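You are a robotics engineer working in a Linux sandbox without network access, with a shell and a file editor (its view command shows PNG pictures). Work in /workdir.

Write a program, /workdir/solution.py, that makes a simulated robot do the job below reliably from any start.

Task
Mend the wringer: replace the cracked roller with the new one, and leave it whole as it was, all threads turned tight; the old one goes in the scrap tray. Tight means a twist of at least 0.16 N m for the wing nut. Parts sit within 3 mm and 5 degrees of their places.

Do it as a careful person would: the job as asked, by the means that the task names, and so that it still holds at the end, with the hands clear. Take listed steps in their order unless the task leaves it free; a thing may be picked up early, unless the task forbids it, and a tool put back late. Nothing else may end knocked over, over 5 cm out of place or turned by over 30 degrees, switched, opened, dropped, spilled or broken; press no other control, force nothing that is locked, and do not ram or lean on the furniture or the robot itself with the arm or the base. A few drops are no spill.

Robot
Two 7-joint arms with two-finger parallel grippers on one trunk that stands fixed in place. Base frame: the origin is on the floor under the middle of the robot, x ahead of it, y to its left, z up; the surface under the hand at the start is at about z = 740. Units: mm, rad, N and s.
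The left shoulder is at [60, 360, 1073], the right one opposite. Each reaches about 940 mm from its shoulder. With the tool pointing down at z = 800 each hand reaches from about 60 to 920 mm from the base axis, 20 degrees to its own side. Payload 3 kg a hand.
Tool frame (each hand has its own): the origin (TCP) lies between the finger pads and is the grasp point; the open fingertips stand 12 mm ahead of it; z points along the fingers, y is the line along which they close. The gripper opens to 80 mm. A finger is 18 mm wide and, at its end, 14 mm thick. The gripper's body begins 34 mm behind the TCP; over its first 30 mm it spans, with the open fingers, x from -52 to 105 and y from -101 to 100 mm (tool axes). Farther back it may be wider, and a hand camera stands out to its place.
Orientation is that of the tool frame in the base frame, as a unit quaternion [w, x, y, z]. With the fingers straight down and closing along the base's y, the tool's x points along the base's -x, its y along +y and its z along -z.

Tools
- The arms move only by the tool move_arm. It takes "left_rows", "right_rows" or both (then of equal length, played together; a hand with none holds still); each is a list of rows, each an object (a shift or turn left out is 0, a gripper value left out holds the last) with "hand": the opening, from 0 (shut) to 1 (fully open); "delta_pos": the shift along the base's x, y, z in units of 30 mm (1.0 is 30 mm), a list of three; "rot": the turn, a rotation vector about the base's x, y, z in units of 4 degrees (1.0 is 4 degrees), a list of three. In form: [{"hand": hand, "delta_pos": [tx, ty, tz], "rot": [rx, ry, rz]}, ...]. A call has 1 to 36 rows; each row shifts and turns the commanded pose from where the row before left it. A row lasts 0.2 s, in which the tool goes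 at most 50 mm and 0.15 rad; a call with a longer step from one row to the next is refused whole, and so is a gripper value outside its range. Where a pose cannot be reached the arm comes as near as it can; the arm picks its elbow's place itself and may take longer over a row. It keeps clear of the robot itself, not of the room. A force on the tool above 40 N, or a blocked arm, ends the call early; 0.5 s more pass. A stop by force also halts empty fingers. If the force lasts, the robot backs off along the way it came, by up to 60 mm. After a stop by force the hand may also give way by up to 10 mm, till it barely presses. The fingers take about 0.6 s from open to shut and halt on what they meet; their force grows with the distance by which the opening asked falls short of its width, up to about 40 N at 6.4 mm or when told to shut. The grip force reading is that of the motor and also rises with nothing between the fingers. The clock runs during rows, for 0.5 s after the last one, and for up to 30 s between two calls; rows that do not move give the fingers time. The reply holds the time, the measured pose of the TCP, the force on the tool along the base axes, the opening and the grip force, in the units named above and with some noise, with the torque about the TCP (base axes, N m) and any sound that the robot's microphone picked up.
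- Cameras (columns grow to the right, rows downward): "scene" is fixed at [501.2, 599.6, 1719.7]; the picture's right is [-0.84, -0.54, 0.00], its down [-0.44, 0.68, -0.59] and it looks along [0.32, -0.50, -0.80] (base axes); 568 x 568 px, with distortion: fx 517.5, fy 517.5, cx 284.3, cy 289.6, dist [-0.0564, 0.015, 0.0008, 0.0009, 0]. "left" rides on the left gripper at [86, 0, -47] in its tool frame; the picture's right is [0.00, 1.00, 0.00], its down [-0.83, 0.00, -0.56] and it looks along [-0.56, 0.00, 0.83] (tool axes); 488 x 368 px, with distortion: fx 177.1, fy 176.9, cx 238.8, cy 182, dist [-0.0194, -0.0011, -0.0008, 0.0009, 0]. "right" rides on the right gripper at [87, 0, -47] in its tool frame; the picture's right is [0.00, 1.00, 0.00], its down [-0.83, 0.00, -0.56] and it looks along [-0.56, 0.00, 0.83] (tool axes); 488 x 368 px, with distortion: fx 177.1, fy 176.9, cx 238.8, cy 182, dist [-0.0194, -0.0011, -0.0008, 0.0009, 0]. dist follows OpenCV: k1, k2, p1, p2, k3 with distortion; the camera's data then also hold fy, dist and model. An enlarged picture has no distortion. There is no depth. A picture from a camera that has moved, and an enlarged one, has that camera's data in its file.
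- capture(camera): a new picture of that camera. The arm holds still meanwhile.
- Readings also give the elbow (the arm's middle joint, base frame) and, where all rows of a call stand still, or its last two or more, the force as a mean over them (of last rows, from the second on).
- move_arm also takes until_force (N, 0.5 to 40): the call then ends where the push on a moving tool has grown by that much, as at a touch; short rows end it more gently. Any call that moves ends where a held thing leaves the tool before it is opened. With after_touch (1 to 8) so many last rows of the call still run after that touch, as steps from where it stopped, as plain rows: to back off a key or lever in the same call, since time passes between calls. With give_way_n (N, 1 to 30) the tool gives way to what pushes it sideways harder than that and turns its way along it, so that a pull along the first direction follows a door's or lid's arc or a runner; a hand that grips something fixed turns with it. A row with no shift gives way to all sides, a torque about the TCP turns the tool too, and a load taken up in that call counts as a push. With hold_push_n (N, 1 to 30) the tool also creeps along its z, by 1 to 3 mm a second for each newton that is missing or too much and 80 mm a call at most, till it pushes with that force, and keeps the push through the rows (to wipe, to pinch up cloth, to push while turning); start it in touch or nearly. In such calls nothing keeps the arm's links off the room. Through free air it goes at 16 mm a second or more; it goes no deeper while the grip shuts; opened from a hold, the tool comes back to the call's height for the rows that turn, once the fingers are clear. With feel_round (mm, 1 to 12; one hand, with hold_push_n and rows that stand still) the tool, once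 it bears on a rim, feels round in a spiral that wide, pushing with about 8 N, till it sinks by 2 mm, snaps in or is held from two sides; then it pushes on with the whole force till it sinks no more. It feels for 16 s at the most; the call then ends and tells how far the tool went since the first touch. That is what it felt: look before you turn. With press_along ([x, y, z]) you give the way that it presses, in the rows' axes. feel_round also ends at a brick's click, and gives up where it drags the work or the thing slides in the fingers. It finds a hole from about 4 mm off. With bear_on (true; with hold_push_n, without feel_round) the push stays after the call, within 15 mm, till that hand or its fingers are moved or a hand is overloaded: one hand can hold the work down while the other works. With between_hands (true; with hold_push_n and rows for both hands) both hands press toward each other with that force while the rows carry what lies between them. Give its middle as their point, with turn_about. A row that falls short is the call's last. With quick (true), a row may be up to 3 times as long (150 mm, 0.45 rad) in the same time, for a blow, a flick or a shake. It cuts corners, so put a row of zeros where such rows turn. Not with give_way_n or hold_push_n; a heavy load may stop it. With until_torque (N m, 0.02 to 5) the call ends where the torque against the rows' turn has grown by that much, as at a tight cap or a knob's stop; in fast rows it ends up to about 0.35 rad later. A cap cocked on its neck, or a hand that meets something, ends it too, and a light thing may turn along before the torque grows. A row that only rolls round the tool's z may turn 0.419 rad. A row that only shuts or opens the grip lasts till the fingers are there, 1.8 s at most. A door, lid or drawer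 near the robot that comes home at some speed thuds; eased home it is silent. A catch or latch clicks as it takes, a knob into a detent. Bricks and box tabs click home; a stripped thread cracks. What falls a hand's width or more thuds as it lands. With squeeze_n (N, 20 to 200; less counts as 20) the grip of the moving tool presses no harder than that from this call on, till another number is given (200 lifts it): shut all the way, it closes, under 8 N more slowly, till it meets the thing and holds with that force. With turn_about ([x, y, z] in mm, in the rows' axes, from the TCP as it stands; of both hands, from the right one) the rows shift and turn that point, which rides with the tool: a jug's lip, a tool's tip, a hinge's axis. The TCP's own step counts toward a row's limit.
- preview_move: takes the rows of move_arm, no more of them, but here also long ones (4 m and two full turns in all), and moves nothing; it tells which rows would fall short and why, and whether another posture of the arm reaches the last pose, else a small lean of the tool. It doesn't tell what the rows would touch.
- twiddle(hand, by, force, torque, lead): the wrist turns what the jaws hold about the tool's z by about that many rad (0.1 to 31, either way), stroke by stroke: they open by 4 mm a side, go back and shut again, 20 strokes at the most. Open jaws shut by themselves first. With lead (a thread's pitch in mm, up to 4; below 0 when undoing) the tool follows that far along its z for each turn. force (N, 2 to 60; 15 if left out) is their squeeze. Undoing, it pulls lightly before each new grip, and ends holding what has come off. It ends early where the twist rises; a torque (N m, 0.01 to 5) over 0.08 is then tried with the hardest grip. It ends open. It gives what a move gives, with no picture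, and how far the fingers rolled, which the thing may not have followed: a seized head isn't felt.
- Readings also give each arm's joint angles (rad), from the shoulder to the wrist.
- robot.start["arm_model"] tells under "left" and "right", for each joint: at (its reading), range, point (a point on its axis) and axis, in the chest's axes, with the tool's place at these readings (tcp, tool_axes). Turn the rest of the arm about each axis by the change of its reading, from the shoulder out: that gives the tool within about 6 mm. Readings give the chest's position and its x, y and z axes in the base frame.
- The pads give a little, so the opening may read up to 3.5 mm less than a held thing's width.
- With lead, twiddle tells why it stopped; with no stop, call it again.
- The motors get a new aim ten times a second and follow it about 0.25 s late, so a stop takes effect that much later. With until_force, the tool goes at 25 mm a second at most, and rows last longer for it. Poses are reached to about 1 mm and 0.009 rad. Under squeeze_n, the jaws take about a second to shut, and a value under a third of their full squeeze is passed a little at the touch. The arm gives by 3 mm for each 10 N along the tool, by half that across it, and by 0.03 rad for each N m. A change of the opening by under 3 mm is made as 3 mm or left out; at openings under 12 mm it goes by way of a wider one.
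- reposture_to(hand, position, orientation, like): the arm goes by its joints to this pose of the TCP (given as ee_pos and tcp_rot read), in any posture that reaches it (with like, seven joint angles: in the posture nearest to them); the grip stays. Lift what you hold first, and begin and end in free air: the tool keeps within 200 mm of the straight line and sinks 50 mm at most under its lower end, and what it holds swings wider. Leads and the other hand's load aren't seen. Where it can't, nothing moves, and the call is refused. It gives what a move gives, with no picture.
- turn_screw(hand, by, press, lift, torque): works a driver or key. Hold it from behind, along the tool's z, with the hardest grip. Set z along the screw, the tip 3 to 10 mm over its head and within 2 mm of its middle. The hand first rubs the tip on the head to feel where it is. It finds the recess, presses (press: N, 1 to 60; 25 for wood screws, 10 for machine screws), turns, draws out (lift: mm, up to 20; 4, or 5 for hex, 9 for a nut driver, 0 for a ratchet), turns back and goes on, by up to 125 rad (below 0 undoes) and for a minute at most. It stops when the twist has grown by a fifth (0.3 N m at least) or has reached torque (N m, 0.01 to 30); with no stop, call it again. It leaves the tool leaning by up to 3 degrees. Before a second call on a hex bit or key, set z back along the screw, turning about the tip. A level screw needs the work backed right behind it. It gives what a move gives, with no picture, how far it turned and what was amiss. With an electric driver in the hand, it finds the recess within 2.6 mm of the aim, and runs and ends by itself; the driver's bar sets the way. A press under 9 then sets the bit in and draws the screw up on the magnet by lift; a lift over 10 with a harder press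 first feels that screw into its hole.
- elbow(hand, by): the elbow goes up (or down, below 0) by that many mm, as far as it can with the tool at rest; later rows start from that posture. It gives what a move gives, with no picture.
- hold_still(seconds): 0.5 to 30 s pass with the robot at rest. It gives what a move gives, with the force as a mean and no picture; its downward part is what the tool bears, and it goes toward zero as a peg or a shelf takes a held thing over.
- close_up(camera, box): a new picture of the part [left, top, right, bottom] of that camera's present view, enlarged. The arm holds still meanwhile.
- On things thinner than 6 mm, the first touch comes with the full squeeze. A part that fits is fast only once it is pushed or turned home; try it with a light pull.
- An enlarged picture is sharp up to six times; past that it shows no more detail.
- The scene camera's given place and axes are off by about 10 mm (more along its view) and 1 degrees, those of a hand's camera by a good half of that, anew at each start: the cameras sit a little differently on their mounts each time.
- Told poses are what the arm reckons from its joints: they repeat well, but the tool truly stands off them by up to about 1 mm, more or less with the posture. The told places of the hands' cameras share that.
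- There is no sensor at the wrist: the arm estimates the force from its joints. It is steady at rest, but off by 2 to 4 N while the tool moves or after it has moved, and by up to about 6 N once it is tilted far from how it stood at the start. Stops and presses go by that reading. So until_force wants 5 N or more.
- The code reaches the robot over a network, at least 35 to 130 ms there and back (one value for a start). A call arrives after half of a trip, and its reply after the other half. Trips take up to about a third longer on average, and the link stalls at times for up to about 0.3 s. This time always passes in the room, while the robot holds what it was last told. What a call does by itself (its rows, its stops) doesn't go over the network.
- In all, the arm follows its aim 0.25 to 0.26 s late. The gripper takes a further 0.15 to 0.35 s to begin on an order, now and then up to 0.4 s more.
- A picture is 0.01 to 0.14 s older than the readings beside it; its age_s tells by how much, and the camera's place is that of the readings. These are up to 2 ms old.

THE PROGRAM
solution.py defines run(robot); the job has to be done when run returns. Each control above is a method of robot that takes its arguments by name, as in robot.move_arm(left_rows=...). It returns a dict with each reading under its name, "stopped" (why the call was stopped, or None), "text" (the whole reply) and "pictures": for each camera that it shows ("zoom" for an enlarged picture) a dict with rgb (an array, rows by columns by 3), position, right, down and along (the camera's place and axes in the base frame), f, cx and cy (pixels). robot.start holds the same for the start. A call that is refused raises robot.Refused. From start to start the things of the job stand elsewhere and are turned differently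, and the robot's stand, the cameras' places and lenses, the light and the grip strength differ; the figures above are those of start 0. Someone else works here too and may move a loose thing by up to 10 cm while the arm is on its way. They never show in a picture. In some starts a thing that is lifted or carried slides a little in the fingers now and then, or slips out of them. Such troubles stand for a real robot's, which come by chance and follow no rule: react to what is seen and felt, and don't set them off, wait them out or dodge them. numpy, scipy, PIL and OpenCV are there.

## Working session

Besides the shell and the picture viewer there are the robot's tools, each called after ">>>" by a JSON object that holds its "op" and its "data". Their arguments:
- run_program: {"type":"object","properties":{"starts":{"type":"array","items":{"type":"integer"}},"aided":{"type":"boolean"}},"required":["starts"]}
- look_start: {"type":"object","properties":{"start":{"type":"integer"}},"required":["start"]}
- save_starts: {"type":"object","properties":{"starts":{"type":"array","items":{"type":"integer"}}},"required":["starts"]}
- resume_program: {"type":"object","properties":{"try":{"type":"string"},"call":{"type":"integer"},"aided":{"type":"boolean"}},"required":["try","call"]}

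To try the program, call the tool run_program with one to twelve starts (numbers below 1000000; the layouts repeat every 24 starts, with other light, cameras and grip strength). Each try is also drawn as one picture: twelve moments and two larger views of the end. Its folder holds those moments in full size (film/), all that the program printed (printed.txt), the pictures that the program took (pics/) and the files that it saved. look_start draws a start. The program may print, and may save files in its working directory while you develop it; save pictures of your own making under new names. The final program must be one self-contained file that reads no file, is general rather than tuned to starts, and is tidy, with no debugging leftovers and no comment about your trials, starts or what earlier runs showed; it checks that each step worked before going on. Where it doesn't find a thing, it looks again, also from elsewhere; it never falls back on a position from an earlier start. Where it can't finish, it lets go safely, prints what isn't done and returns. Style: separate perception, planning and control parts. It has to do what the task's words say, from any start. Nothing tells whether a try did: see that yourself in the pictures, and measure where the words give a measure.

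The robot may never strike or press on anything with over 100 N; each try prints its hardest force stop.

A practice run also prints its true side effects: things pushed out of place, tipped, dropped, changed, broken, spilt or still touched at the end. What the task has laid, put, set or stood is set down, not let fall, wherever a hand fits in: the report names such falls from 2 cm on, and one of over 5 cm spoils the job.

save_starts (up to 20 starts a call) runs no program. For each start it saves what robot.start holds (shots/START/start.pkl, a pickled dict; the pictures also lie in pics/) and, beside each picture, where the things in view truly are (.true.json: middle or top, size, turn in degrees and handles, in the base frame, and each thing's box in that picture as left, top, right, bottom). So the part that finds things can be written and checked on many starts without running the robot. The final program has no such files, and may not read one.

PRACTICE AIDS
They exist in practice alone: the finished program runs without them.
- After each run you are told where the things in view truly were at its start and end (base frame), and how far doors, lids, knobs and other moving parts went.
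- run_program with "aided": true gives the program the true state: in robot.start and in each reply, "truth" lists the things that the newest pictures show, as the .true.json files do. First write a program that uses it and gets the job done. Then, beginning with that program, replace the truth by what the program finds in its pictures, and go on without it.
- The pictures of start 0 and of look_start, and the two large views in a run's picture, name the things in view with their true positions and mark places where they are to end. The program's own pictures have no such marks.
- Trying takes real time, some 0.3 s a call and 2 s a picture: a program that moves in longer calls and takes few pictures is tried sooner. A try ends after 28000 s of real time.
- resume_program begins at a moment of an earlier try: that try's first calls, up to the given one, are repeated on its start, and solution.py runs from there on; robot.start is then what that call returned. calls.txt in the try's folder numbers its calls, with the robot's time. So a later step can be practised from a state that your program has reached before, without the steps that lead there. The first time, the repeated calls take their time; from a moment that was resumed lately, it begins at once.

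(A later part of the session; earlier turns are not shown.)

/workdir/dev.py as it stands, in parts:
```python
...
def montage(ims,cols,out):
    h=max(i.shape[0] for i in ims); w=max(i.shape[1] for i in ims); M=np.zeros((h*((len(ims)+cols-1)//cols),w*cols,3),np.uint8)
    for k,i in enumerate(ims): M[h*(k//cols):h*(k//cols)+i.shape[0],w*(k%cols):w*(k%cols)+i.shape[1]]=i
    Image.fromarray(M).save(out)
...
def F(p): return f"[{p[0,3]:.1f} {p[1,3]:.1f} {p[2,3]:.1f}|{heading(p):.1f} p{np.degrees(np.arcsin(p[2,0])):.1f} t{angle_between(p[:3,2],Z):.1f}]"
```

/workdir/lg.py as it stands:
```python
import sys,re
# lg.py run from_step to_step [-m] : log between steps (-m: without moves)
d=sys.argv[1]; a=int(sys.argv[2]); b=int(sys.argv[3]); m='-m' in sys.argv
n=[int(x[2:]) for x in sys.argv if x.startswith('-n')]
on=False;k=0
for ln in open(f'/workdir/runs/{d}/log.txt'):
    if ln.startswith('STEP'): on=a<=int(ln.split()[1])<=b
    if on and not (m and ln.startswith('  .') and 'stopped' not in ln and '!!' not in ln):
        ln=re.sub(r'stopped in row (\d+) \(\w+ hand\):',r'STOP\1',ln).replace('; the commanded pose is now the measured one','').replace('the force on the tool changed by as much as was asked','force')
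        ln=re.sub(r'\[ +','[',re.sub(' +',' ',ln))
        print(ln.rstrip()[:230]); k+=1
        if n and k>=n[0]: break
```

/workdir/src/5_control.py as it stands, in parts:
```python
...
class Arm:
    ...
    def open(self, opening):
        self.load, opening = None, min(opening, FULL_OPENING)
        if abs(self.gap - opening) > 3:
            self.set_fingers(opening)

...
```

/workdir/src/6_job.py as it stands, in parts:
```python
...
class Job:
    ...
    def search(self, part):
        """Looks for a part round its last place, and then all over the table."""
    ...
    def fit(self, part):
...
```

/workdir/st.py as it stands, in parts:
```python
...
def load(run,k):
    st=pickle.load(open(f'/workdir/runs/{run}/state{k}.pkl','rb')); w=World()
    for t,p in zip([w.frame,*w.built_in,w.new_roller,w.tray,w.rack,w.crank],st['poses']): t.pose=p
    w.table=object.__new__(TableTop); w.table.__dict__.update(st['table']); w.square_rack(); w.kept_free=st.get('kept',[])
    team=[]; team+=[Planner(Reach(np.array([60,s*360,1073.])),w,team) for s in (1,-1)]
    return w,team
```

>>> {"op": "run_program", "data": {"starts": [211,202,213,214,215,216,217,218,219,220,221,222]}}

```text
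start 211: the program ran to its end; ended at 1045 s after 563 calls; force stops 0; side effects: none; picture: runs/067_start211/film.png
truly, at the start (base frame, mm): new roller middle [705.0, 256.0, 768.0], turned 165.0 degrees; bearing yoke middle [770.0, -50.0, 875.0], turned -90.0 degrees; pressure bar middle [770.0, -50.0, 906.0], turned -90.0 degrees; wing nut middle [770.0, 84.0, 926.0], turned -90.0 degrees; wing nut middle [770.0, -184.0, 926.0], turned -90.0 degrees; cracked roller middle [770.0, -50.0, 844.0], turned -90.0 degrees; scrap top [773.0, -372.0, 744.0], turned -11.0 degrees
truly, at the end (base frame, mm): new roller middle [771.0, -50.0, 844.0], turned 90.0 degrees; bearing yoke middle [770.0, -49.0, 874.0], turned -90.0 degrees; pressure bar middle [770.0, -50.0, 905.0], turned -90.0 degrees; wing nut middle [770.0, 84.0, 926.0], turned 32.0 degrees; wing nut middle [770.0, -184.0, 926.0], turned 154.0 degrees; cracked roller middle [776.0, -372.0, 766.0], turned 169.0 degrees; scrap top [773.0, -372.0, 744.0], turned -11.0 degrees; scrap tray middle [773.0, -372.0, 752.0], turned -11.0 degrees
truly, parts that move: wringer crank turns from 0 (shut) to 360 (open) degrees: 0 at the start, -0.8 to 0 on the way, -0.8 at the end
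The wringer is mended.

start 202: the program ran to its end; ended at 1112 s after 607 calls; force stops 0; side effects: none; picture: runs/067_start202/film.png
truly, at the start (base frame, mm): new roller middle [696.0, 404.0, 762.0], turned 78.0 degrees; bearing yoke middle [770.0, 50.0, 875.0], turned -90.0 degrees; pressure bar middle [770.0, 50.0, 906.0], turned -90.0 degrees; wing nut middle [770.0, 184.0, 926.0], turned -90.0 degrees; wing nut middle [770.0, -84.0, 926.0], turned -90.0 degrees; cracked roller middle [770.0, 50.0, 844.0], turned -90.0 degrees; scrap top [820.0, -282.0, 744.0], turned -25.0 degrees
truly, at the end (base frame, mm): new roller middle [770.0, 49.0, 844.0], turned 90.0 degrees; bearing yoke middle [770.0, 50.0, 875.0], turned -90.0 degrees; pressure bar middle [770.0, 49.0, 906.0], turned -90.0 degrees; wing nut middle [770.0, 184.0, 925.0], turned -130.0 degrees; wing nut middle [770.0, -84.0, 926.0], turned -17.0 degrees; cracked roller middle [824.0, -288.0, 766.0], turned 156.0 degrees; scrap top [820.0, -282.0, 744.0], turned -25.0 degrees; scrap tray middle [820.0, -282.0, 752.0], turned -25.0 degrees
truly, parts that move: wringer crank turns from 0 (shut) to 360 (open) degrees: 0 at the start, -0.1 to 0 on the way, -0.1 at the end
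The wringer is mended.

start 213: the program ran to its end; ended at 1131 s after 566 calls; force stops 0; side effects: none; picture: runs/067_start213/film.png
truly, at the start (base frame, mm): new roller middle [684.0, 89.0, 762.0], turned 22.0 degrees; bearing yoke middle [720.0, -100.0, 875.0], turned -90.0 degrees; pressure bar middle [720.0, -100.0, 906.0], turned -90.0 degrees; wing nut middle [720.0, 34.0, 926.0], turned -90.0 degrees; wing nut middle [720.0, -234.0, 926.0], turned -90.0 degrees; cracked roller middle [720.0, -100.0, 844.0], turned -90.0 degrees; scrap top [753.0, -436.0, 744.0], turned 10.0 degrees
truly, at the end (base frame, mm): new roller middle [720.0, -101.0, 844.0], turned 90.0 degrees; bearing yoke middle [720.0, -99.0, 875.0], turned -90.0 degrees; pressure bar middle [719.0, -99.0, 906.0], turned -90.0 degrees; wing nut middle [720.0, 34.0, 926.0], turned 27.0 degrees; wing nut middle [720.0, -234.0, 926.0], turned 154.0 degrees; cracked roller middle [753.0, -433.0, 766.0], turned -171.0 degrees; scrap top [753.0, -436.0, 744.0], turned 10.0 degrees; scrap tray middle [753.0, -436.0, 752.0], turned 10.0 degrees; wringer crank middle [720.0, -118.0, 797.0], turned to -0.7 degrees (shut 0.0, open 360.0)
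truly, parts that move: wringer crank turns from 0 (shut) to 360 (open) degrees: 0 at the start, -0.7 to 0 on the way, -0.7 at the end
TRACE slide_clear ['left', 'new roller', 44]
The wringer is mended.

start 214: the program ran to its end; ended at 1305 s after 710 calls; force stops 0; side effects: none; picture: runs/067_start214/film.png
truly, at the start (base frame, mm): new roller middle [811.0, 281.0, 770.0], turned -166.0 degrees; bearing yoke middle [720.0, -50.0, 875.0], turned -90.0 degrees; pressure bar middle [720.0, -50.0, 906.0], turned -90.0 degrees; wing nut middle [720.0, 84.0, 926.0], turned -90.0 degrees; wing nut middle [720.0, -184.0, 926.0], turned -90.0 degrees; cracked roller middle [720.0, -50.0, 844.0], turned -90.0 degrees; scrap top [712.0, -391.0, 744.0], turned -28.0 degrees; wringer crank middle [720.0, -68.0, 797.0], turned to 0.0 degrees (shut 0.0, open 360.0)
truly, at the end (base frame, mm): new roller middle [719.0, -50.0, 844.0], turned -90.0 degrees; bearing yoke middle [720.0, -50.0, 875.0], turned -90.0 degrees; pressure bar middle [720.0, -49.0, 906.0], turned -90.0 degrees; wing nut middle [720.0, 84.0, 926.0], turned 30.0 degrees; wing nut middle [720.0, -184.0, 926.0], turned 122.0 degrees; cracked roller middle [714.0, -393.0, 766.0], turned 151.0 degrees; scrap top [712.0, -392.0, 744.0], turned -28.0 degrees; scrap tray middle [712.0, -392.0, 752.0], turned -28.0 degrees
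truly, parts that move: wringer crank turns from 0 (shut) to 360 (open) degrees: 0 at the start, -0.2 to 0 on the way, -0.2 at the end
Setback (fit the bearing yoke): the bearing yoke slipped out of the fingers.
Setback (fit the pressure bar): the pressure bar slipped out of the fingers.
Setback (screw on the right wing nut): the right wing nut slipped out of the fingers.
The wringer is mended.

start 215: the program ran to its end; ended at 1031 s after 568 calls; force stops 0; side effects: none; picture: runs/067_start215/film.png
truly, at the start (base frame, mm): new roller middle [790.0, 278.0, 770.0], turned 0.0 degrees; bearing yoke middle [720.0, -50.0, 875.0], turned -90.0 degrees; pressure bar middle [720.0, -50.0, 906.0], turned -90.0 degrees; wing nut middle [720.0, 84.0, 926.0], turned -90.0 degrees; wing nut middle [720.0, -184.0, 926.0], turned -90.0 degrees; cracked roller middle [720.0, -50.0, 844.0], turned -90.0 degrees; scrap top [788.0, -403.0, 744.0], turned -1.0 degrees
truly, at the end (base frame, mm): new roller middle [721.0, -51.0, 844.0], turned -90.0 degrees; bearing yoke middle [720.0, -49.0, 875.0], turned -90.0 degrees; pressure bar middle [721.0, -50.0, 906.0], turned -90.0 degrees; wing nut middle [720.0, 84.0, 926.0], turned 28.0 degrees; wing nut middle [720.0, -184.0, 926.0], turned -53.0 degrees; cracked roller middle [787.0, -398.0, 766.0], turned 178.0 degrees; scrap top [788.0, -403.0, 744.0], turned -1.0 degrees; scrap tray middle [788.0, -403.0, 752.0], turned -1.0 degrees
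truly, parts that move: wringer crank turns from 0 (shut) to 360 (open) degrees: 0 at the start, -0.1 to 0 on the way, -0.1 at the end
The wringer is mended.

start 216: the program ran to its end; ended at 1055 s after 576 calls; force stops 0; side effects: none; picture: runs/067_start216/film.png
truly, at the start (base frame, mm): new roller middle [678.0, 302.0, 766.0], turned -142.0 degrees; bearing yoke middle [770.0, 0.0, 875.0], turned -90.0 degrees; pressure bar middle [770.0, 0.0, 906.0], turned -90.0 degrees; wing nut middle [770.0, 134.0, 926.0], turned -90.0 degrees; wing nut middle [770.0, -134.0, 926.0], turned -90.0 degrees; cracked roller middle [770.0, 0.0, 844.0], turned -90.0 degrees; scrap top [835.0, -327.0, 744.0], turned 9.0 degrees
truly, at the end (base frame, mm): new roller middle [770.0, 0.0, 844.0], turned 90.0 degrees; bearing yoke middle [770.0, 1.0, 875.0], turned -90.0 degrees; pressure bar middle [769.0, 1.0, 906.0], turned -90.0 degrees; wing nut middle [770.0, 134.0, 926.0], turned 36.0 degrees; wing nut middle [770.0, -134.0, 926.0], turned -25.0 degrees; cracked roller middle [832.0, -323.0, 766.0], turned 9.0 degrees; scrap top [835.0, -327.0, 744.0], turned 9.0 degrees; scrap tray middle [835.0, -327.0, 752.0], turned 9.0 degrees
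truly, parts that move: wringer crank turns from 0 (shut) to 360 (open) degrees: 0 at the start, 0 to 0.1 on the way, 0 at the end
Setback (screw on the left wing nut): the thread of the left wing nut did not catch.
The wringer is mended.

start 217: the program ran to its end; ended at 1056 s after 553 calls; force stops 0; side effects: none; picture: runs/067_start217/film.png
truly, at the start (base frame, mm): new roller middle [595.0, 209.0, 762.0], turned 73.0 degrees; bearing yoke middle [720.0, 0.0, 875.0], turned -90.0 degrees; pressure bar middle [720.0, 0.0, 906.0], turned -90.0 degrees; wing nut middle [720.0, 134.0, 926.0], turned -90.0 degrees; wing nut middle [720.0, -134.0, 926.0], turned -90.0 degrees; cracked roller middle [720.0, 0.0, 844.0], turned -90.0 degrees; scrap top [790.0, -268.0, 744.0], turned 19.0 degrees
truly, at the end (base frame, mm): new roller middle [719.0, 0.0, 844.0], turned 90.0 degrees; bearing yoke middle [720.0, 0.0, 875.0], turned -90.0 degrees; pressure bar middle [721.0, 1.0, 906.0], turned -90.0 degrees; wing nut middle [720.0, 134.0, 926.0], turned 27.0 degrees; wing nut middle [720.0, -134.0, 926.0], turned -58.0 degrees; cracked roller middle [791.0, -266.0, 766.0], turned -161.0 degrees; scrap top [790.0, -268.0, 744.0], turned 19.0 degrees; scrap tray middle [790.0, -268.0, 752.0], turned 19.0 degrees
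truly, parts that move: wringer crank turns from 0 (shut) to 360 (open) degrees: 0 at the start, -1.4 to 0 on the way, -1.4 at the end
The wringer is mended.

start 218: the program ran to its end; ended at 1064 s after 546 calls; force stops 0; side effects: none; picture: runs/067_start218/film.png
truly, at the start (base frame, mm): new roller middle [576.0, 403.0, 762.0], turned -85.0 degrees; bearing yoke middle [770.0, 50.0, 875.0], turned -90.0 degrees; pressure bar middle [770.0, 50.0, 906.0], turned -90.0 degrees; wing nut middle [770.0, 184.0, 926.0], turned -90.0 degrees; wing nut middle [770.0, -84.0, 926.0], turned -90.0 degrees; cracked roller middle [770.0, 50.0, 844.0], turned -90.0 degrees; scrap top [773.0, -282.0, 744.0], turned 5.0 degrees
truly, at the end (base frame, mm): new roller middle [770.0, 50.0, 844.0], turned -90.0 degrees; bearing yoke middle [769.0, 50.0, 875.0], turned -90.0 degrees; pressure bar middle [770.0, 50.0, 906.0], turned -90.0 degrees; wing nut middle [770.0, 184.0, 926.0], turned 39.0 degrees; wing nut middle [770.0, -84.0, 926.0], turned 13.0 degrees; cracked roller middle [774.0, -280.0, 766.0], turned -175.0 degrees; scrap top [773.0, -282.0, 744.0], turned 5.0 degrees; scrap tray middle [773.0, -282.0, 752.0], turned 5.0 degrees
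truly, parts that move: wringer crank turns from 0 (shut) to 360 (open) degrees: 0 at the start, -0.5 to 0 on the way, -0.5 at the end
The wringer is mended.

start 219: the program ran to its end; ended at 1392 s after 729 calls; force stops 1, the hardest at 40 N; side effects: none; picture: runs/067_start219/film.png
truly, at the start (base frame, mm): new roller middle [701.0, 194.0, 762.0], turned 10.0 degrees; bearing yoke middle [720.0, 0.0, 875.0], turned -90.0 degrees; pressure bar middle [720.0, 0.0, 906.0], turned -90.0 degrees; wing nut middle [720.0, 134.0, 926.0], turned -90.0 degrees; wing nut middle [720.0, -134.0, 926.0], turned -90.0 degrees; cracked roller middle [720.0, 0.0, 844.0], turned -90.0 degrees; scrap top [860.0, -235.0, 744.0], turned 30.0 degrees
truly, at the end (base frame, mm): new roller middle [721.0, -1.0, 844.0], turned 90.0 degrees; bearing yoke middle [720.0, -1.0, 874.0], turned -90.0 degrees; pressure bar middle [721.0, 1.0, 905.0], turned -90.0 degrees; wing nut middle [720.0, 134.0, 926.0], turned 34.0 degrees; wing nut middle [720.0, -134.0, 926.0], turned 114.0 degrees; cracked roller middle [851.0, -239.0, 766.0], turned -150.0 degrees; scrap top [860.0, -235.0, 744.0], turned 30.0 degrees
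truly, parts that move: wringer crank turns from 0 (shut) to 360 (open) degrees: 0 at the start, -0.6 to 0 on the way, -0.5 at the end
TRACE slide_clear ['left', 'new roller', 44]
Setback (screw on the left wing nut): the left wing nut slipped out of the fingers.
Setback (screw on the left wing nut): the left wing nut slipped out of the fingers.
Setback (screw on the left wing nut): stopped in row 2 (left hand): the force on the tool passed its limit at 40 N (the readings are from after the stop); the commanded pose is now the measured one.
Setback (screw on the right wing nut): the right wing nut slipped out of the fingers.
The wringer is mended.

start 220: the program ran to its end; ended at 1042 s after 565 calls; force stops 0; side effects: none; picture: runs/067_start220/film.png
truly, at the start (base frame, mm): new roller middle [848.0, 334.0, 770.0], turned -13.0 degrees; bearing yoke middle [770.0, 0.0, 875.0], turned -90.0 degrees; pressure bar middle [770.0, 0.0, 906.0], turned -90.0 degrees; wing nut middle [770.0, 134.0, 926.0], turned -90.0 degrees; wing nut middle [770.0, -134.0, 926.0], turned -90.0 degrees; cracked roller middle [770.0, 0.0, 844.0], turned -90.0 degrees; scrap top [894.0, -289.0, 744.0], turned 2.0 degrees; wringer crank middle [770.0, -18.0, 797.0], turned to 0.0 degrees (shut 0.0, open 360.0)
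truly, at the end (base frame, mm): new roller middle [770.0, 0.0, 844.0], turned 90.0 degrees; bearing yoke middle [770.0, -1.0, 875.0], turned -90.0 degrees; pressure bar middle [770.0, 1.0, 906.0], turned -90.0 degrees; wing nut middle [770.0, 134.0, 926.0], turned 32.0 degrees; wing nut middle [770.0, -134.0, 926.0], turned -19.0 degrees; cracked roller middle [884.0, -289.0, 766.0], turned 2.0 degrees; scrap top [894.0, -289.0, 744.0], turned 2.0 degrees
truly, parts that move: wringer crank turns from 0 (shut) to 360 (open) degrees: 0 at the start, 0 to 0.1 on the way, 0.1 at the end
The wringer is mended.

start 221: the program ran to its end; ended at 1044 s after 561 calls; force stops 0; side effects: none; picture: runs/067_start221/film.png
truly, at the start (base frame, mm): new roller middle [820.0, 344.0, 770.0], turned -23.0 degrees; bearing yoke middle [720.0, 50.0, 875.0], turned -90.0 degrees; pressure bar middle [720.0, 50.0, 906.0], turned -90.0 degrees; wing nut middle [720.0, 184.0, 926.0], turned -90.0 degrees; wing nut middle [720.0, -84.0, 926.0], turned -90.0 degrees; cracked roller middle [720.0, 50.0, 844.0], turned -90.0 degrees; scrap top [781.0, -323.0, 744.0], turned 6.0 degrees
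truly, at the end (base frame, mm): new roller middle [720.0, 51.0, 844.0], turned -90.0 degrees; bearing yoke middle [721.0, 49.0, 875.0], turned -90.0 degrees; pressure bar middle [721.0, 49.0, 906.0], turned -90.0 degrees; wing nut middle [720.0, 184.0, 926.0], turned 37.0 degrees; wing nut middle [720.0, -84.0, 926.0], turned -84.0 degrees; cracked roller middle [782.0, -321.0, 766.0], turned -174.0 degrees; scrap top [782.0, -322.0, 744.0], turned 6.0 degrees; scrap tray middle [782.0, -322.0, 752.0], turned 6.0 degrees
truly, parts that move: wringer crank turns from 0 (shut) to 360 (open) degrees: 0 at the start, 0 to 0.2 on the way, 0.2 at the end
Setback (take off the left wing nut): the left wing nut slipped out of the fingers.
The wringer is mended.

start 222: the program ran to its end; ended at 920 s after 512 calls; force stops 0; side effects: none; picture: runs/067_start222/film.png
truly, at the start (base frame, mm): new roller middle [737.0, 338.0, 770.0], turned 8.0 degrees; bearing yoke middle [770.0, 50.0, 875.0], turned -90.0 degrees; pressure bar middle [770.0, 50.0, 906.0], turned -90.0 degrees; wing nut middle [770.0, 184.0, 926.0], turned -90.0 degrees; wing nut middle [770.0, -84.0, 926.0], turned -90.0 degrees; cracked roller middle [770.0, 50.0, 844.0], turned -90.0 degrees; scrap top [815.0, -291.0, 744.0], turned -5.0 degrees; wringer crank middle [770.0, 32.0, 797.0], turned to 0.0 degrees (shut 0.0, open 360.0)
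truly, at the end (base frame, mm): new roller middle [771.0, 51.0, 844.0], turned -90.0 degrees; bearing yoke middle [770.0, 50.0, 875.0], turned -90.0 degrees; pressure bar middle [771.0, 50.0, 906.0], turned -90.0 degrees; wing nut middle [793.0, 471.0, 751.0], turned -145.0 degrees; wing nut middle [662.0, -152.0, 751.0], turned -1.0 degrees; cracked roller middle [815.0, -291.0, 766.0], turned 175.0 degrees; scrap tray middle [815.0, -291.0, 752.0], turned -5.0 degrees
truly, parts that move: wringer crank turns from 0 (shut) to 360 (open) degrees: 0 at the start, -0.4 to 0 on the way, -0.2 at the end
Setback (screw on the left wing nut): the fingers met something beside the left wing nut.
Setback (screw on the left wing nut): the fingers met something beside the left wing nut.
Setback (screw on the left wing nut): the fingers met something beside the left wing nut.
Setback (screw on the left wing nut): the fingers met something beside the left wing nut.
Setback (screw on the left wing nut): the fingers met something beside the left wing nut.
Setback (screw on the left wing nut): the fingers met something beside the left wing nut.
Setback (screw on the left wing nut): the fingers met something beside the left wing nut.
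Setback (screw on the left wing nut): the fingers met something beside the left wing nut.
Setback (screw on the left wing nut): the fingers met something beside the left wing nut.
Setback (screw on the left wing nut): the fingers met something beside the left wing nut.
Stopped: could not screw on the left wing nut. Not done: screw on the left wing nut; screw on the right wing nut; tighten the left wing nut; tighten the right wing nut; tighten the left wing nut; chec
```

```bash
cd /workdir && python3 lg.py 067_start222 1 1 | grep -v 'sightings.*q=0\.[0-5]' | cut -c1-140 | tail -9;  python3 lg.py 067_start222 9 9 2>/dev/null| grep -v 'sightings.*q=0\.[0-5]' | cut -c1-140 | sed -n 1,32p; for r in 065_start205 067_start219; do echo $r; grep -B4 -A1 'passed its limit' runs/$r/log.txt | cut -c1-150 | head -7; done
```

```text
 fit28 inspect_grip nut q=0.96 [772.7 186.1 961.6|9.0 p0.4 r0.8] from [771.5 184.5 961.8|34.6 p0.1 r0.3] n3 0.4s
 .116 t190 l n22 [734. 471.5 783.2] y52.0 F[1.6 -0.1 0.8] Tz0.04 g16.2 j7=0.73
 fit29 inspect_grip nut q=0.98 [735.5 473.3 784.0|30.0 p-0.1 r0.3] from [735.6 473.4 784.0|29.8 p-0.0 r0.6] n3 0.4s
 .118 t191 l n2 [734.5 471.2 783.1] y51.9 F[1.3 -0.1 -0.3] Tz0.06 g16.2 j7=0.74
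 .119 t195 l n16 [734.9 471.5 752.5] y51.4 F[0.3 0.1 0.9] Tz0.02 g16.2 j7=0.72 STOP14 force; the commanded pose now lies on the row's line, 
 .120 t196 l n1 [734.9 471.4 752.5] y51.4 F[-0.1 0.3 0.6] Tz0.01 g28.1 j7=0.72
 .121 t197 l n6 [735.6 472. 821.9] y51.4 F[1.2 1.2 -1.5] Tz0.02 g28.1 j7=0.72
 fit30 confirm nut q=0.95 [735.6 472.7 749.9|29.7 p0.3 r0.3] from [736.1 474.0 750.9|29.9 p0.0 r0.0] n1 0.1s
 done [735.6 472.7 749.9|29.7 p0.3 r0.3] truth []
STEP 9 screw on the left wing nut call 346 t=614.2
 .347 t619 r n17 [559.9 -400.3 1089.3] y0.1 F[2.6 -0.8 0.7] Tz0.25 g56.3 j7=-0.07
 .348 t620 l n1 [769.1 47.5 980.7] y-90.3 F[2.4 0.6 0.3] Tz0.01 g39.7 j7=-1.05
 .349 t625 l n20 [736.2 471.2 823.7] y29.7 F[0.9 0.6 -0.3] Tz0.02 g39.7 j7=0.32
 fit78 confirm nut q=0.95 [735.7 472.6 750.1|29.6 p0.4 r0.4] from [735.6 472.7 749.9|29.7 p0.3 r0.3] n1 0.1s
 .351 t626 l n4 [736.3 471.3 786.3] y29.5 F[1.6 0.8 -0.8] Tz-0.06 g39.7 j7=0.32
 .352 t628 l n15 [735.7 472.4 769.3] y29.5 F[1.3 0.6 0.1] Tz-0.18 g39.7 j7=0.32 STOP6 force; the commanded pose now lies on the row's line, 
Setback (screw on the left wing nut): the fingers met something beside the left wing nut.
 .353 t629 l n1 [735.7 472.4 769.4] y29.5 F[1.1 0.3 0.2] Tz-0.17 g53.6 j7=0.32
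 .354 t631 l n5 [735.9 471.9 814.2] y29.5 F[1.1 1. -0.3] Tz-0.08 g53.6 j7=0.32
 .356 t633 l n8 [658.7 476.2 972.4] y0.1 F[1.5 0. -1.4] Tz-0.05 g53.6 j7=-0.17
 fit79 sightings nut q=0.84 [736.9 471.8 749.0|29.5 p-0.2 r-0.4] from [731.7 468.6 750.9|40.0 p0.0 r0.0] n6 0.6s
 .363 t649 l n13 [732.8 493.4 847.5] y-70.0 F[1.2 -0.3 -1.1] Tz0.02 g53.6 j7=-1.29
 fit95 <genexpr> nut q=0.95 [736.3 471.7 750.6|29.9 p0.2 r-0.8] from [736.9 471.8 749.0|29.5 p-0.2 r-0.4] n1 0.2s
 fit96 <genexpr> nut q=0.84 [736.5 471.8 750.0|29.7 p0.3 r-0.8] from [736.3 471.7 750.6|29.9 p0.2 r-0.8] n1 0.1s
 fit97 <genexpr> nut q=0.92 [736.7 470.8 749.2|29.9 p0.2 r-0.8] from [736.3 471.7 750.6|29.9 p0.2 r-0.8] n1 0.1s
 .365 t651 l n1 [732.7 493.4 847.8] y-70.0 F[1.2 -0.2 -0.9] Tz0.02 g39.7 j7=-1.29
 .366 t655 l n16 [736.9 471. 822.4] y29.9 F[1.3 1.1 0.7] Tz-0.02 g39.7 j7=0.28
 fit98 confirm nut q=0.11 [740.1 464.7 751.3|17.7 p0.4 r0.2] from [736.3 471.7 751.0|29.9 p0.2 r-0.0] n1 0.1s
 .369 t657 l n8 [659.7 475.3 971.6] y0.2 F[0.4 -0.1 0.2] Tz-0.04 g39.7 j7=-0.18
 fit99 sightings nut q=0.82 [793.7 471.0 750.9|-145.1 p0.2 r0.5] from [790.3 467.7 750.9|40.0 p0.0 r0.0] n6 0.5s
 .376 t673 l n13 [789.6 492. 851. ] y-69.8 F[1.6 0.9 -0.8] Tz0.04 g39.7 j7=-1.31
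 fit115 <genexpr> nut q=0.93 [793.7 470.8 750.9|-144.3 p-0.8 r1.0] from [793.7 471.0 750.9|-145.1 p0.2 r0.5] n1 0.2s
 fit116 <genexpr> nut q=0.81 [794.2 471.0 750.3|-144.6 p-0.7 r1.0] from [793.7 470.8 750.9|-144.3 p-0.8 r1.0] n1 0.1s
 fit117 <genexpr> nut q=0.86 [794.1 470.1 749.5|-144.4 p-0.7 r0.9] from [793.7 470.8 750.9|-144.3 p-0.8 r1.0] n1 0.1s
 .378 t678 l n17 [794.1 469.6 822.4] y35.7 F[1.1 0.6 -0.3] Tz-0.04 g39.7 j7=0.39
 fit118 confirm nut q=0.93 [793.3 471.5 750.6|-144.9 p-0.6 r0.0] from [793.7 470.8 751.1|-144.3 p-0.8 r0.0] n1 0.1s
 .380 t679 l n4 [793.7 470.6 784.1] y35.3 F[1.5 0. -0.5] Tz-0.02 g39.7 j7=0.38
 .381 t682 l n14 [793.5 471.6 760.1] y35.3 F[1. 1.1 -0.8] Tz0.02 g39.4 j7=0.37 STOP11 force; the commanded pose now lies on the row's line, 
Setback (screw on the left wing nut): the fingers met something beside the left wing nut.
 .382 t683 l n1 [792.4 473. 760.3] y35.3 F[-0.5 2.6 0.4] Tz0.00 g53.1 j7=0.37
 .383 t684 l n4 [793.2 471.5 805.1] y34.9 F[2.4 1. -0.9] Tz-0.03 g53.6 j7=0.37
065_start205
  .206 t342 l n16 [719.2  99.1 981.4] y-89.9 F[-0.5  0.1 -0.4] Tz-0.12 g56.2 j7=-1.05 
  fit35 confirm bar q=1.00 [720.7 99.9 906.3|89.8 p0.1 r-0.0] from [720.5 99.9 906.2|89.9 p0.0 r-0.0] n1 0.1s
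  .208 t343 l n4 [720.4  99.7 943.4] y-90.4 F[1.6 2.  2. ] Tz-0.15 g56.2 j7=-1.04 
  .209 t347 l n14 [720.7  99.8 911.2] y-90.4 F[0.8 1.  2. ] Tz-0.05 g56.2 j7=-1.04 
  .210 t348 l n1 [720.   99.5 910.4] y-90.0 F[-0.4  0.2  1.3] Tz0.05 g33.6 j7=-1.03 stopped in row 1 (left hand): the force on the tool passed its lim
  .211 t352 l n16 [720.3  99.8 952.9] y-90.0 F[ 0.5  1.4 -1.4] Tz0.01 g33.6 j7=-1.04 
067_start219
  fit123 inspect_grip nut q=0.98 [720.6 133.2 950.0|-108.6 p0.3 r0.6] from [720.5 133.1 950.0|-108.8 p0.1 r0.1] n3 0.4s
  .414 t746 l n2 [720.8 133.5 953.3] y70.9 F[ 0.2  1.3 -1.2] Tz0.17 g17.0 j7=1.43 
  .415 t747 l n3 [720.4 133.3 940.9] y70.9 F[-0.3  0.8  0.3] Tz0.25 g17.0 j7=1.42 
  .416 t749 l n13 [720.1 134.  936.3] y70.9 F[0.6 0.1 0.7] Tz0.08 g16.1 j7=1.42 stopped in row 5 (left hand): the force on the tool changed by as much
  .417 t750 l n35 [719.3 133.  935.8] y71.0 F[1.1 0.6 0.6] Tz0.17 g16.1 j7=1.43 stopped in row 2 (left hand): the force on the tool passed its limit a
Setback (screw on the left wing nut): stopped in row 2 (left hand): the force on the tool passed its limit at 40 N (the readings are from after the st
  .418 t751 l n4 [719.4 133.2 965.8] y71.0 F[-0.7  1.4  0.3] Tz0.11 g16.1 j7=1.44 
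```

```bash
cd /workdir && python3 - <<'E'
from dev import *
import re
L=[ln for ln in open('runs/067_start222/log.txt') if '<genexpr> nut' in ln]
ns=[re.search(r'fit(\d+)',l)[1] for l in L]
ims=[np.array(Image.open(f'runs/067_start222/fit{n}.jpg')) for n in ns]; ims=[i for i in ims if i.shape[1]>600]
a=np.array(Image.open(sorted(glob.glob('runs/067_start222/film/*.png'))[-2]).convert('RGB').resize((400,400)))
montage([np.concatenate([ims[0],a[:ims[0].shape[0]]],1)],1,'/tmp/m.png')
st=pickle.load(open('runs/067_start222/state9.pkl','rb')); print([F(p) if p is not None else None for p in st['poses']])
E
```

```text
['[770.4 49.6 739.9|89.9 p-0.0 t0.0]', '[735.6 472.7 749.9|29.7 p0.3 t0.5]', '[663.1 -151.3 750.1|178.7 p-0.1 t0.4]', '[771.1 50.0 906.0|90.0 p0.0 t0.0]', '[770.4 49.9 875.1|89.6 p-0.1 t0.1]', '[815.8 -291.4 767.2|-5.2 p-0.5 t0.5]', '[770.8 50.9 844.5|-89.9 p0.0 t5.8]', '[815.3 -290.0 739.9|175.0 p0.0 t0.0]', None, '[770.4 49.6 739.9|89.9 p-0.0 t0.0]']
```

View /tmp/m.png

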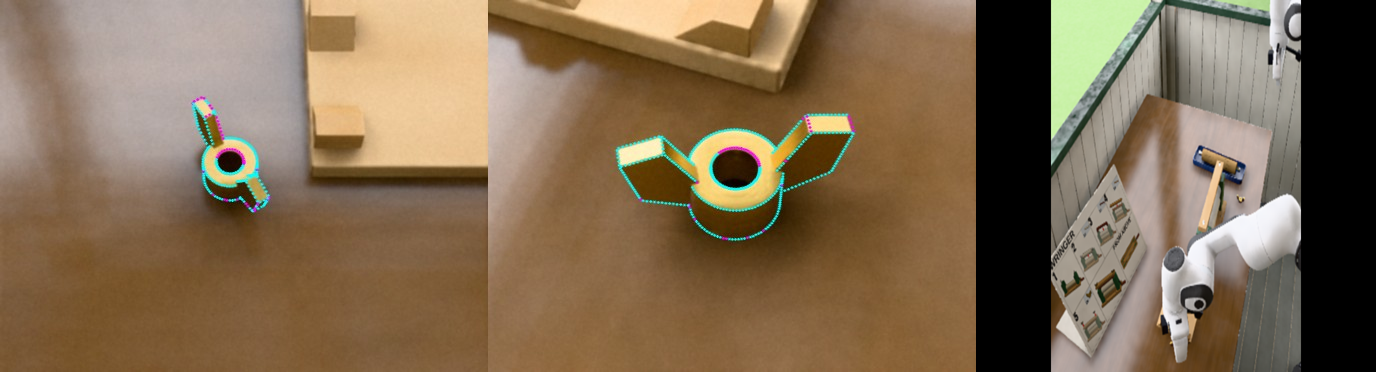

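```bash
cd /workdir; ls; ls runs | tail -20; wc -l src/*; grep -n "rack" src/*.py
```

```text
build.py
cal1.pkl
craft.py
dev.py
drops.py
e_a.py
e_b.py
e_c.py
e_d.py
e_e.py
ed.py
exp1.py
harness.py
lg.py
lg2.py
lib0.py
mont.py
old
pics
runs
shots
solution.py
src
st.py
start0
t1.py
t10.py
t11.py
t12.py
t13.py
t2.py
t3.py
t4.py
t5.py
t6.py
t7.py
t7a.py
t8.py
t9.py
tab.py
ut.py
v
065_start206
065_start207
065_start208
065_start209
065_start210
065_start211
065_start212
066_start210
067_start202
067_start211
067_start213
067_start214
067_start215
067_start216
067_start217
067_start218
067_start219
067_start220
067_start221
067_start222
   219 src/1_geometry.py
   189 src/2_parts.py
   340 src/3_perception.py
   574 src/4_planning.py
   177 src/5_control.py
   739 src/6_job.py
  2238 total
src/1_geometry.py:1:"""Mend a wringer: take it apart, swap the cracked roller for the new one, and build it up again.
src/2_parts.py:93:        self.old_roller = Part("cracked roller", OLD_ROLLER, shift(z=ROLLER_SEAT))
src/2_parts.py:96:        self.rack = Part("rack", RACK)
src/2_parts.py:107:        every = [self.frame, self.crank, *self.parts, self.tray, self.rack]
src/2_parts.py:124:    def square_rack(self):
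src/2_parts.py:125:        """Settles which way round the square rack stands: its rows of chocks run across the wringer."""
src/2_parts.py:126:        if self.rack.pose is not None:
src/2_parts.py:127:            angle = heading(self.frame.pose) + wrap(heading(self.rack.pose) - heading(self.frame.pose), 90)
src/2_parts.py:128:            self.rack.pose = shift(*self.rack.pose[:2, 3], self.table_height) @ turn(Z, angle)
src/2_parts.py:163:        taken = any(other.distance(middle) < 0 for other in self.things(part, self.tray, self.rack))
src/4_planning.py:29:    """The room that a hand takes up: its fingers, its body, the camera's bracket across that, and the wrist."""
src/4_planning.py:530:        """Stops along a track, each as low as the load, which is the last of the movers, can be carried there."""
src/4_planning.py:531:        track, obstacles = [corners[0], *self.reach.path(corners, 24, 8)], self.world.things(load)
src/4_planning.py:532:        heights = np.array([pose[2, 3] for pose in track])
src/4_planning.py:533:        for index, pose in enumerate(track[1:-1], 1):
src/4_planning.py:539:        apart = np.abs(np.subtract.outer(*2 * [np.arange(len(track))]))
src/4_planning.py:541:        return [raised(pose, height - pose[2, 3]) for pose, height in zip(track, heights)] + [corners[-1]]
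src/4_planning.py:564:        tracks = [[high, low]] + [[high, *(shift(*aside * across + share * abreast) @ high for share in shares), low]
src/4_planning.py:566:        ways = [self.skim(track[::order], movers, load) for track in tracks
src/4_planning.py:567:                if all(self.reach.strain(corner) < np.inf for corner in track[1:-1])]
src/6_job.py:34:                ("put the cracked roller in the scrap tray", self.scrap, world.old_roller),
src/6_job.py:150:        for part in (world.new_roller, world.tray, world.rack):
src/6_job.py:153:            if quality > (GOOD_SUPPORT + 0.1 if part is world.rack else SURE_SUPPORT):
src/6_job.py:158:        world.square_rack()
src/6_job.py:502:        """Holds the cracked roller over the tray; gives the arm, and the goal in the tray's frame."""
src/6_job.py:523:            raise Setback("the cracked roller came down on the tray's rim")
src/6_job.py:529:            raise Setback("the cracked roller is not in the tray")
```

```bash
cd /workdir; head -60 runs/067_start222/log.txt | cut -c1-260
```

```text
STEP 0 find the wringer call 0 t=0.0
  .1 t1 l n4 [ 609.8  280.5 1129.7] y0.3 F[ 1.6  1.1 -0.3] Tz0.01 g80.0 j7=0.14 
  .3 t3 r n3 [ 609.9 -280.6 1129.7] y0.1 F[ 1.2 -1.1 -0.5] Tz0.09 g80.0 j7=0.13 
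  fit1 first_look wringer q=0.85 [762.1 52.9 733.5|90.1 p-0.2 r0.1] from [750.0 40.0 740.0|90.0 p0.0 r0.0] n5 1.2s
  fit2 first_look wringer q=0.83 [770.4 41.5 730.0|90.0 p-0.1 r-0.2] from [750.0 40.0 740.0|90.0 p0.0 r0.0] n5 1.3s
  .6 t8 r n7 [ 560.  -400.3 1090. ] y-0.2 F[ 1.4 -0.5  0.4] Tz0.01 g80.0 j7=-0.06 
  preview ['stopped', 'every row is in reach', 'pictures'] every row is in reach
  .8 t10 l n11 [ 736.7  138.5 1005.6] y49.9 F[ 1.8  0.7 -0.3] Tz-0.12 g80.0 j7=1.19 
  .11 t13 l n12 [675.6  33.3 980.5] y-0.0 F[0.3 0.5 0.4] Tz-0.08 g80.0 j7=0.80 
  .14 t16 l n9 [ 738.5  176.6 1008.7] y-20.2 F[ 0.8 -0.4 -0.2] Tz-0.09 g80.0 j7=-0.02 
  .17 t20 l n15 [761.5 246.4 987.1] y-90.0 F[ 1.4  0.5 -0.5] Tz-0.15 g80.0 j7=-1.48 
  .20 t23 l n12 [ 771.3   84.1 1008.9] y-130.0 F[ 0.3  0.3 -0.2] Tz-0.07 g80.0 j7=-1.68 
  .23 t25 l n10 [ 799.9  171.6 1005.3] y-175.0 F[ 0.  -0.2  0. ] Tz-0.05 g80.0 j7=-2.63 
  fit3 calibrate wringer q=0.88 [763.0 44.3 735.2|90.3 p-0.6 r0.5] from [762.1 52.9 740.0|90.1 p0.0 r0.0] n1 0.4s
  fit4 calibrate wringer q=0.86 [764.3 52.6 732.1|90.4 p-0.0 r0.4] from [762.1 52.9 740.0|90.1 p0.0 r0.0] n1 0.3s
  fit5 calibrate wringer q=0.90 [763.6 56.3 734.4|90.2 p0.3 r0.5] from [762.1 52.9 740.0|90.1 p0.0 r0.0] n1 0.6s
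  fit6 calibrate wringer q=0.85 [774.4 55.6 730.4|90.3 p0.6 r0.2] from [762.1 52.9 740.0|90.1 p0.0 r0.0] n1 0.4s
  fit7 calibrate wringer q=0.83 [779.9 55.5 735.2|90.3 p0.5 r-0.7] from [762.1 52.9 740.0|90.1 p0.0 r0.0] n1 0.4s
  fit8 calibrate wringer q=0.84 [780.3 47.1 734.4|90.3 p0.1 r-0.6] from [762.1 52.9 740.0|90.1 p0.0 r0.0] n1 0.5s
CAL q=0.85 [770.3 49.7 740.0|89.8 p0.0 r0.0] [-1.75, 7.05, -0.49, -0.59, -0.37, 0.34]
  .25 t36 l n27 [ 560.2  399.4 1089.4] y-0.2 F[ 1.  -0.2 -0.6] Tz0.03 g80.0 j7=-0.08 
  .28 t40 r n13 [ 745.   -35.6 1003.3] y-50.1 F[0.1 0.6 1.7] Tz0.05 g80.0 j7=1.32 
  .31 t43 r n13 [683.9  70.2 979.3] y-0.2 F[ 0.1  0.8 -0.6] Tz-0.04 g80.0 j7=0.90 
  .34 t46 r n10 [ 747.   -72.9 1006.5] y19.8 F[1.2 0.3 0.2] Tz0.09 g80.0 j7=0.11 
  .37 t49 r n15 [ 769.9 -143.2  985.5] y90.1 F[-0.1  0.3 -1.8] Tz0.20 g80.0 j7=-1.31 
  .40 t53 r n15 [ 761.2   36.4 1009.5] y145.1 F[-0.2 -0.2  0. ] Tz0.24 g80.0 j7=-1.76 
  .43 t55 r n8 [ 784.   -66.6 1009.5] y174.9 F[ 1.1 -0.8 -0.7] Tz0.03 g80.0 j7=-2.43 
  fit9 calibrate wringer q=0.90 [764.2 45.5 732.2|89.7 p-0.3 r0.2] from [770.3 49.7 740.0|89.8 p0.0 r0.0] n1 0.3s
  fit10 calibrate wringer q=0.91 [772.8 42.2 733.2|89.9 p-0.1 r-0.5] from [770.3 49.7 740.0|89.8 p0.0 r0.0] n1 0.3s
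  fit11 calibrate wringer q=0.91 [772.2 41.7 731.9|89.9 p-0.2 r-0.2] from [770.3 49.7 740.0|89.8 p0.0 r0.0] n1 0.5s
  fit12 calibrate wringer q=0.87 [778.3 52.3 732.6|89.7 p0.2 r-0.1] from [770.3 49.7 740.0|89.8 p0.0 r0.0] n1 0.4s
  fit13 calibrate wringer q=0.81 [778.3 54.1 733.4|89.8 p0.3 r-0.3] from [770.3 49.7 740.0|89.8 p0.0 r0.0] n1 0.3s
  fit14 calibrate wringer q=0.79 [773.2 57.1 732.6|89.8 p0.2 r-0.0] from [770.3 49.7 740.0|89.8 p0.0 r0.0] n1 0.4s
CAL q=0.86 [770.5 49.6 739.9|89.9 p-0.0 r0.0] [5.9, 5.3, -5.68, 0.1, 0.32, 0.03]
  .45 t65 r n25 [ 559.5 -400.6 1090.3] y0.1 F[ 1.8  1.1 -0.9] Tz0.17 g80.0 j7=-0.08 
  fit15 fit_spotted roller q=0.89 [739.4 336.6 762.0|7.7 p2.8 r0.0] from [752.1 338.0 761.9|7.2 p0.0 r0.0] n2 0.1s
  fit16 fit_spotted roller q=0.49 [705.3 -233.7 762.0|80.4 p-0.0 r-0.0] from [763.6 -294.7 761.9|151.6 p0.0 r0.0] n3 0.2s
  fit17 fit_spotted roller q=0.92 [740.2 333.5 761.6|8.2 p2.5 r0.2] from [756.5 333.6 761.9|7.2 p0.0 r0.0] n2 0.1s
  fit18 fit_spotted roller q=0.49 [704.2 -237.7 761.3|80.1 p2.8 r0.1] from [660.2 -582.7 761.9|166.0 p0.0 r0.0] n3 0.2s
  fit19 fit_spotted tray q=0.25 [685.5 -136.2 739.9|115.7 p-0.0 r0.0] from [685.1 -137.0 739.9|115.4 p0.0 r0.0] n1 0.1s
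  fit20 fit_spotted tray q=0.95 [813.9 -293.6 739.8|174.2 p1.4 r0.0] from [816.6 -293.7 739.9|173.1 p0.0 r0.0] n3 0.2s
  fit21 fit_spotted tray q=0.47 [658.6 -37.4 743.1|109.2 p-0.3 r-0.7] from [773.5 298.6 739.9|0.0 p0.0 r0.0] n3 0.2s
  fit22 fit_spotted tray q=0.97 [815.3 -291.5 738.1|176.1 p1.1 r1.1] from [817.2 -289.7 739.9|173.1 p0.0 r0.0] n2 0.1s
  fit23 fit_spotted rack q=0.56 [639.1 642.6 740.5|90.1 p0.1 r-0.2] from [646.1 -176.0 739.9|0.0 p0.0 r0.0] n2 0.1s
  fit24 fit_spotted rack q=0.64 [634.8 -543.4 740.6|90.0 p-5.5 r-0.3] from [633.6 -152.7 739.9|120.0 p0.0 r0.0] n3 0.2s
  fit25 fit_spotted rack q=0.52 [806.7 438.0 738.2|95.1 p-0.6 r-0.1] from [630.5 -48.4 739.9|140.0 p0.0 r0.0] n2 0.1s
  fit26 fit_spotted rack q=0.55 [635.4 -550.3 740.3|88.7 p-0.2 r0.0] from [634.2 -164.7 739.9|120.0 p0.0 r0.0] n2 0.1s
STEP 1 take off the left wing nut call 46 t=65.3
  .47 t74 l n1 [ 560.3  399.8 1089.2] y-0.2 F[ 1.4  0.5 -0.9] Tz-0.07 g53.9 j7=-0.08 
  .48 t76 l n11 [770.2 183.2 983.4] y31.1 F[ 0.2 -0.9 -0.2] Tz0.07 g53.9 j7=0.88 
  .50 t79 l n8 [770.6 184.  984.1] y-149.1 F[ 0.5 -0.3 -1.7] Tz-0.02 g53.9 j7=-2.10 
  fit27 take_hold nut q=0.85 [770.6 183.9 925.2|90.9 p0.2 r0.2] from [770.7 183.6 925.9|89.9 p-0.0 r0.0] n6 1.3s
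  .52 t82 l n9 [770.9 184.5 960.8] y-89.0 F[1.5 0.7 0.4] Tz-0.01 g53.9 j7=-1.09 
  .53 t86 l n13 [770.9 184.3 929.2] y-89.0 F[ 0.9  0.7 -0.1] Tz0.03 g53.9 j7=-1.09 
  .54 t87 l n1 [770.  184.3 929.1] y-89.0 F[-1.9  1.5  0.2] Tz0.02 g16.8 j7=-1.09 
  .55 t89 l n6 [769.5 183.4 929.1] y31.1 F[-0.4 -2.7 -0.4] Tz0.09 g15.9 j7=0.88 
  .56 t90 l n1 [770.3 184.9 930.2] y31.1 F[ 0.6 -0.5 -0.6] Tz0.07 g53.9 j7=0.88 
  .57 t92 l n8 [770.9 184.3 929.8] y-149.3 F[ 1.   0.4 -0.7] Tz0.01 g53.9 j7=-2.07 
  .58 t93 l n1 [770.9 184.2 929.4] y-148.8 F[ 0.5 -0.2 -0.2] Tz0.02 g53.9 j7=-2.07 
  .59 t94 l n1 [770.9 184.2 929.4] y-148.8 F[ 0.5 -0.1 -0.2] Tz0.03 g15.9 j7=-2.07 
```

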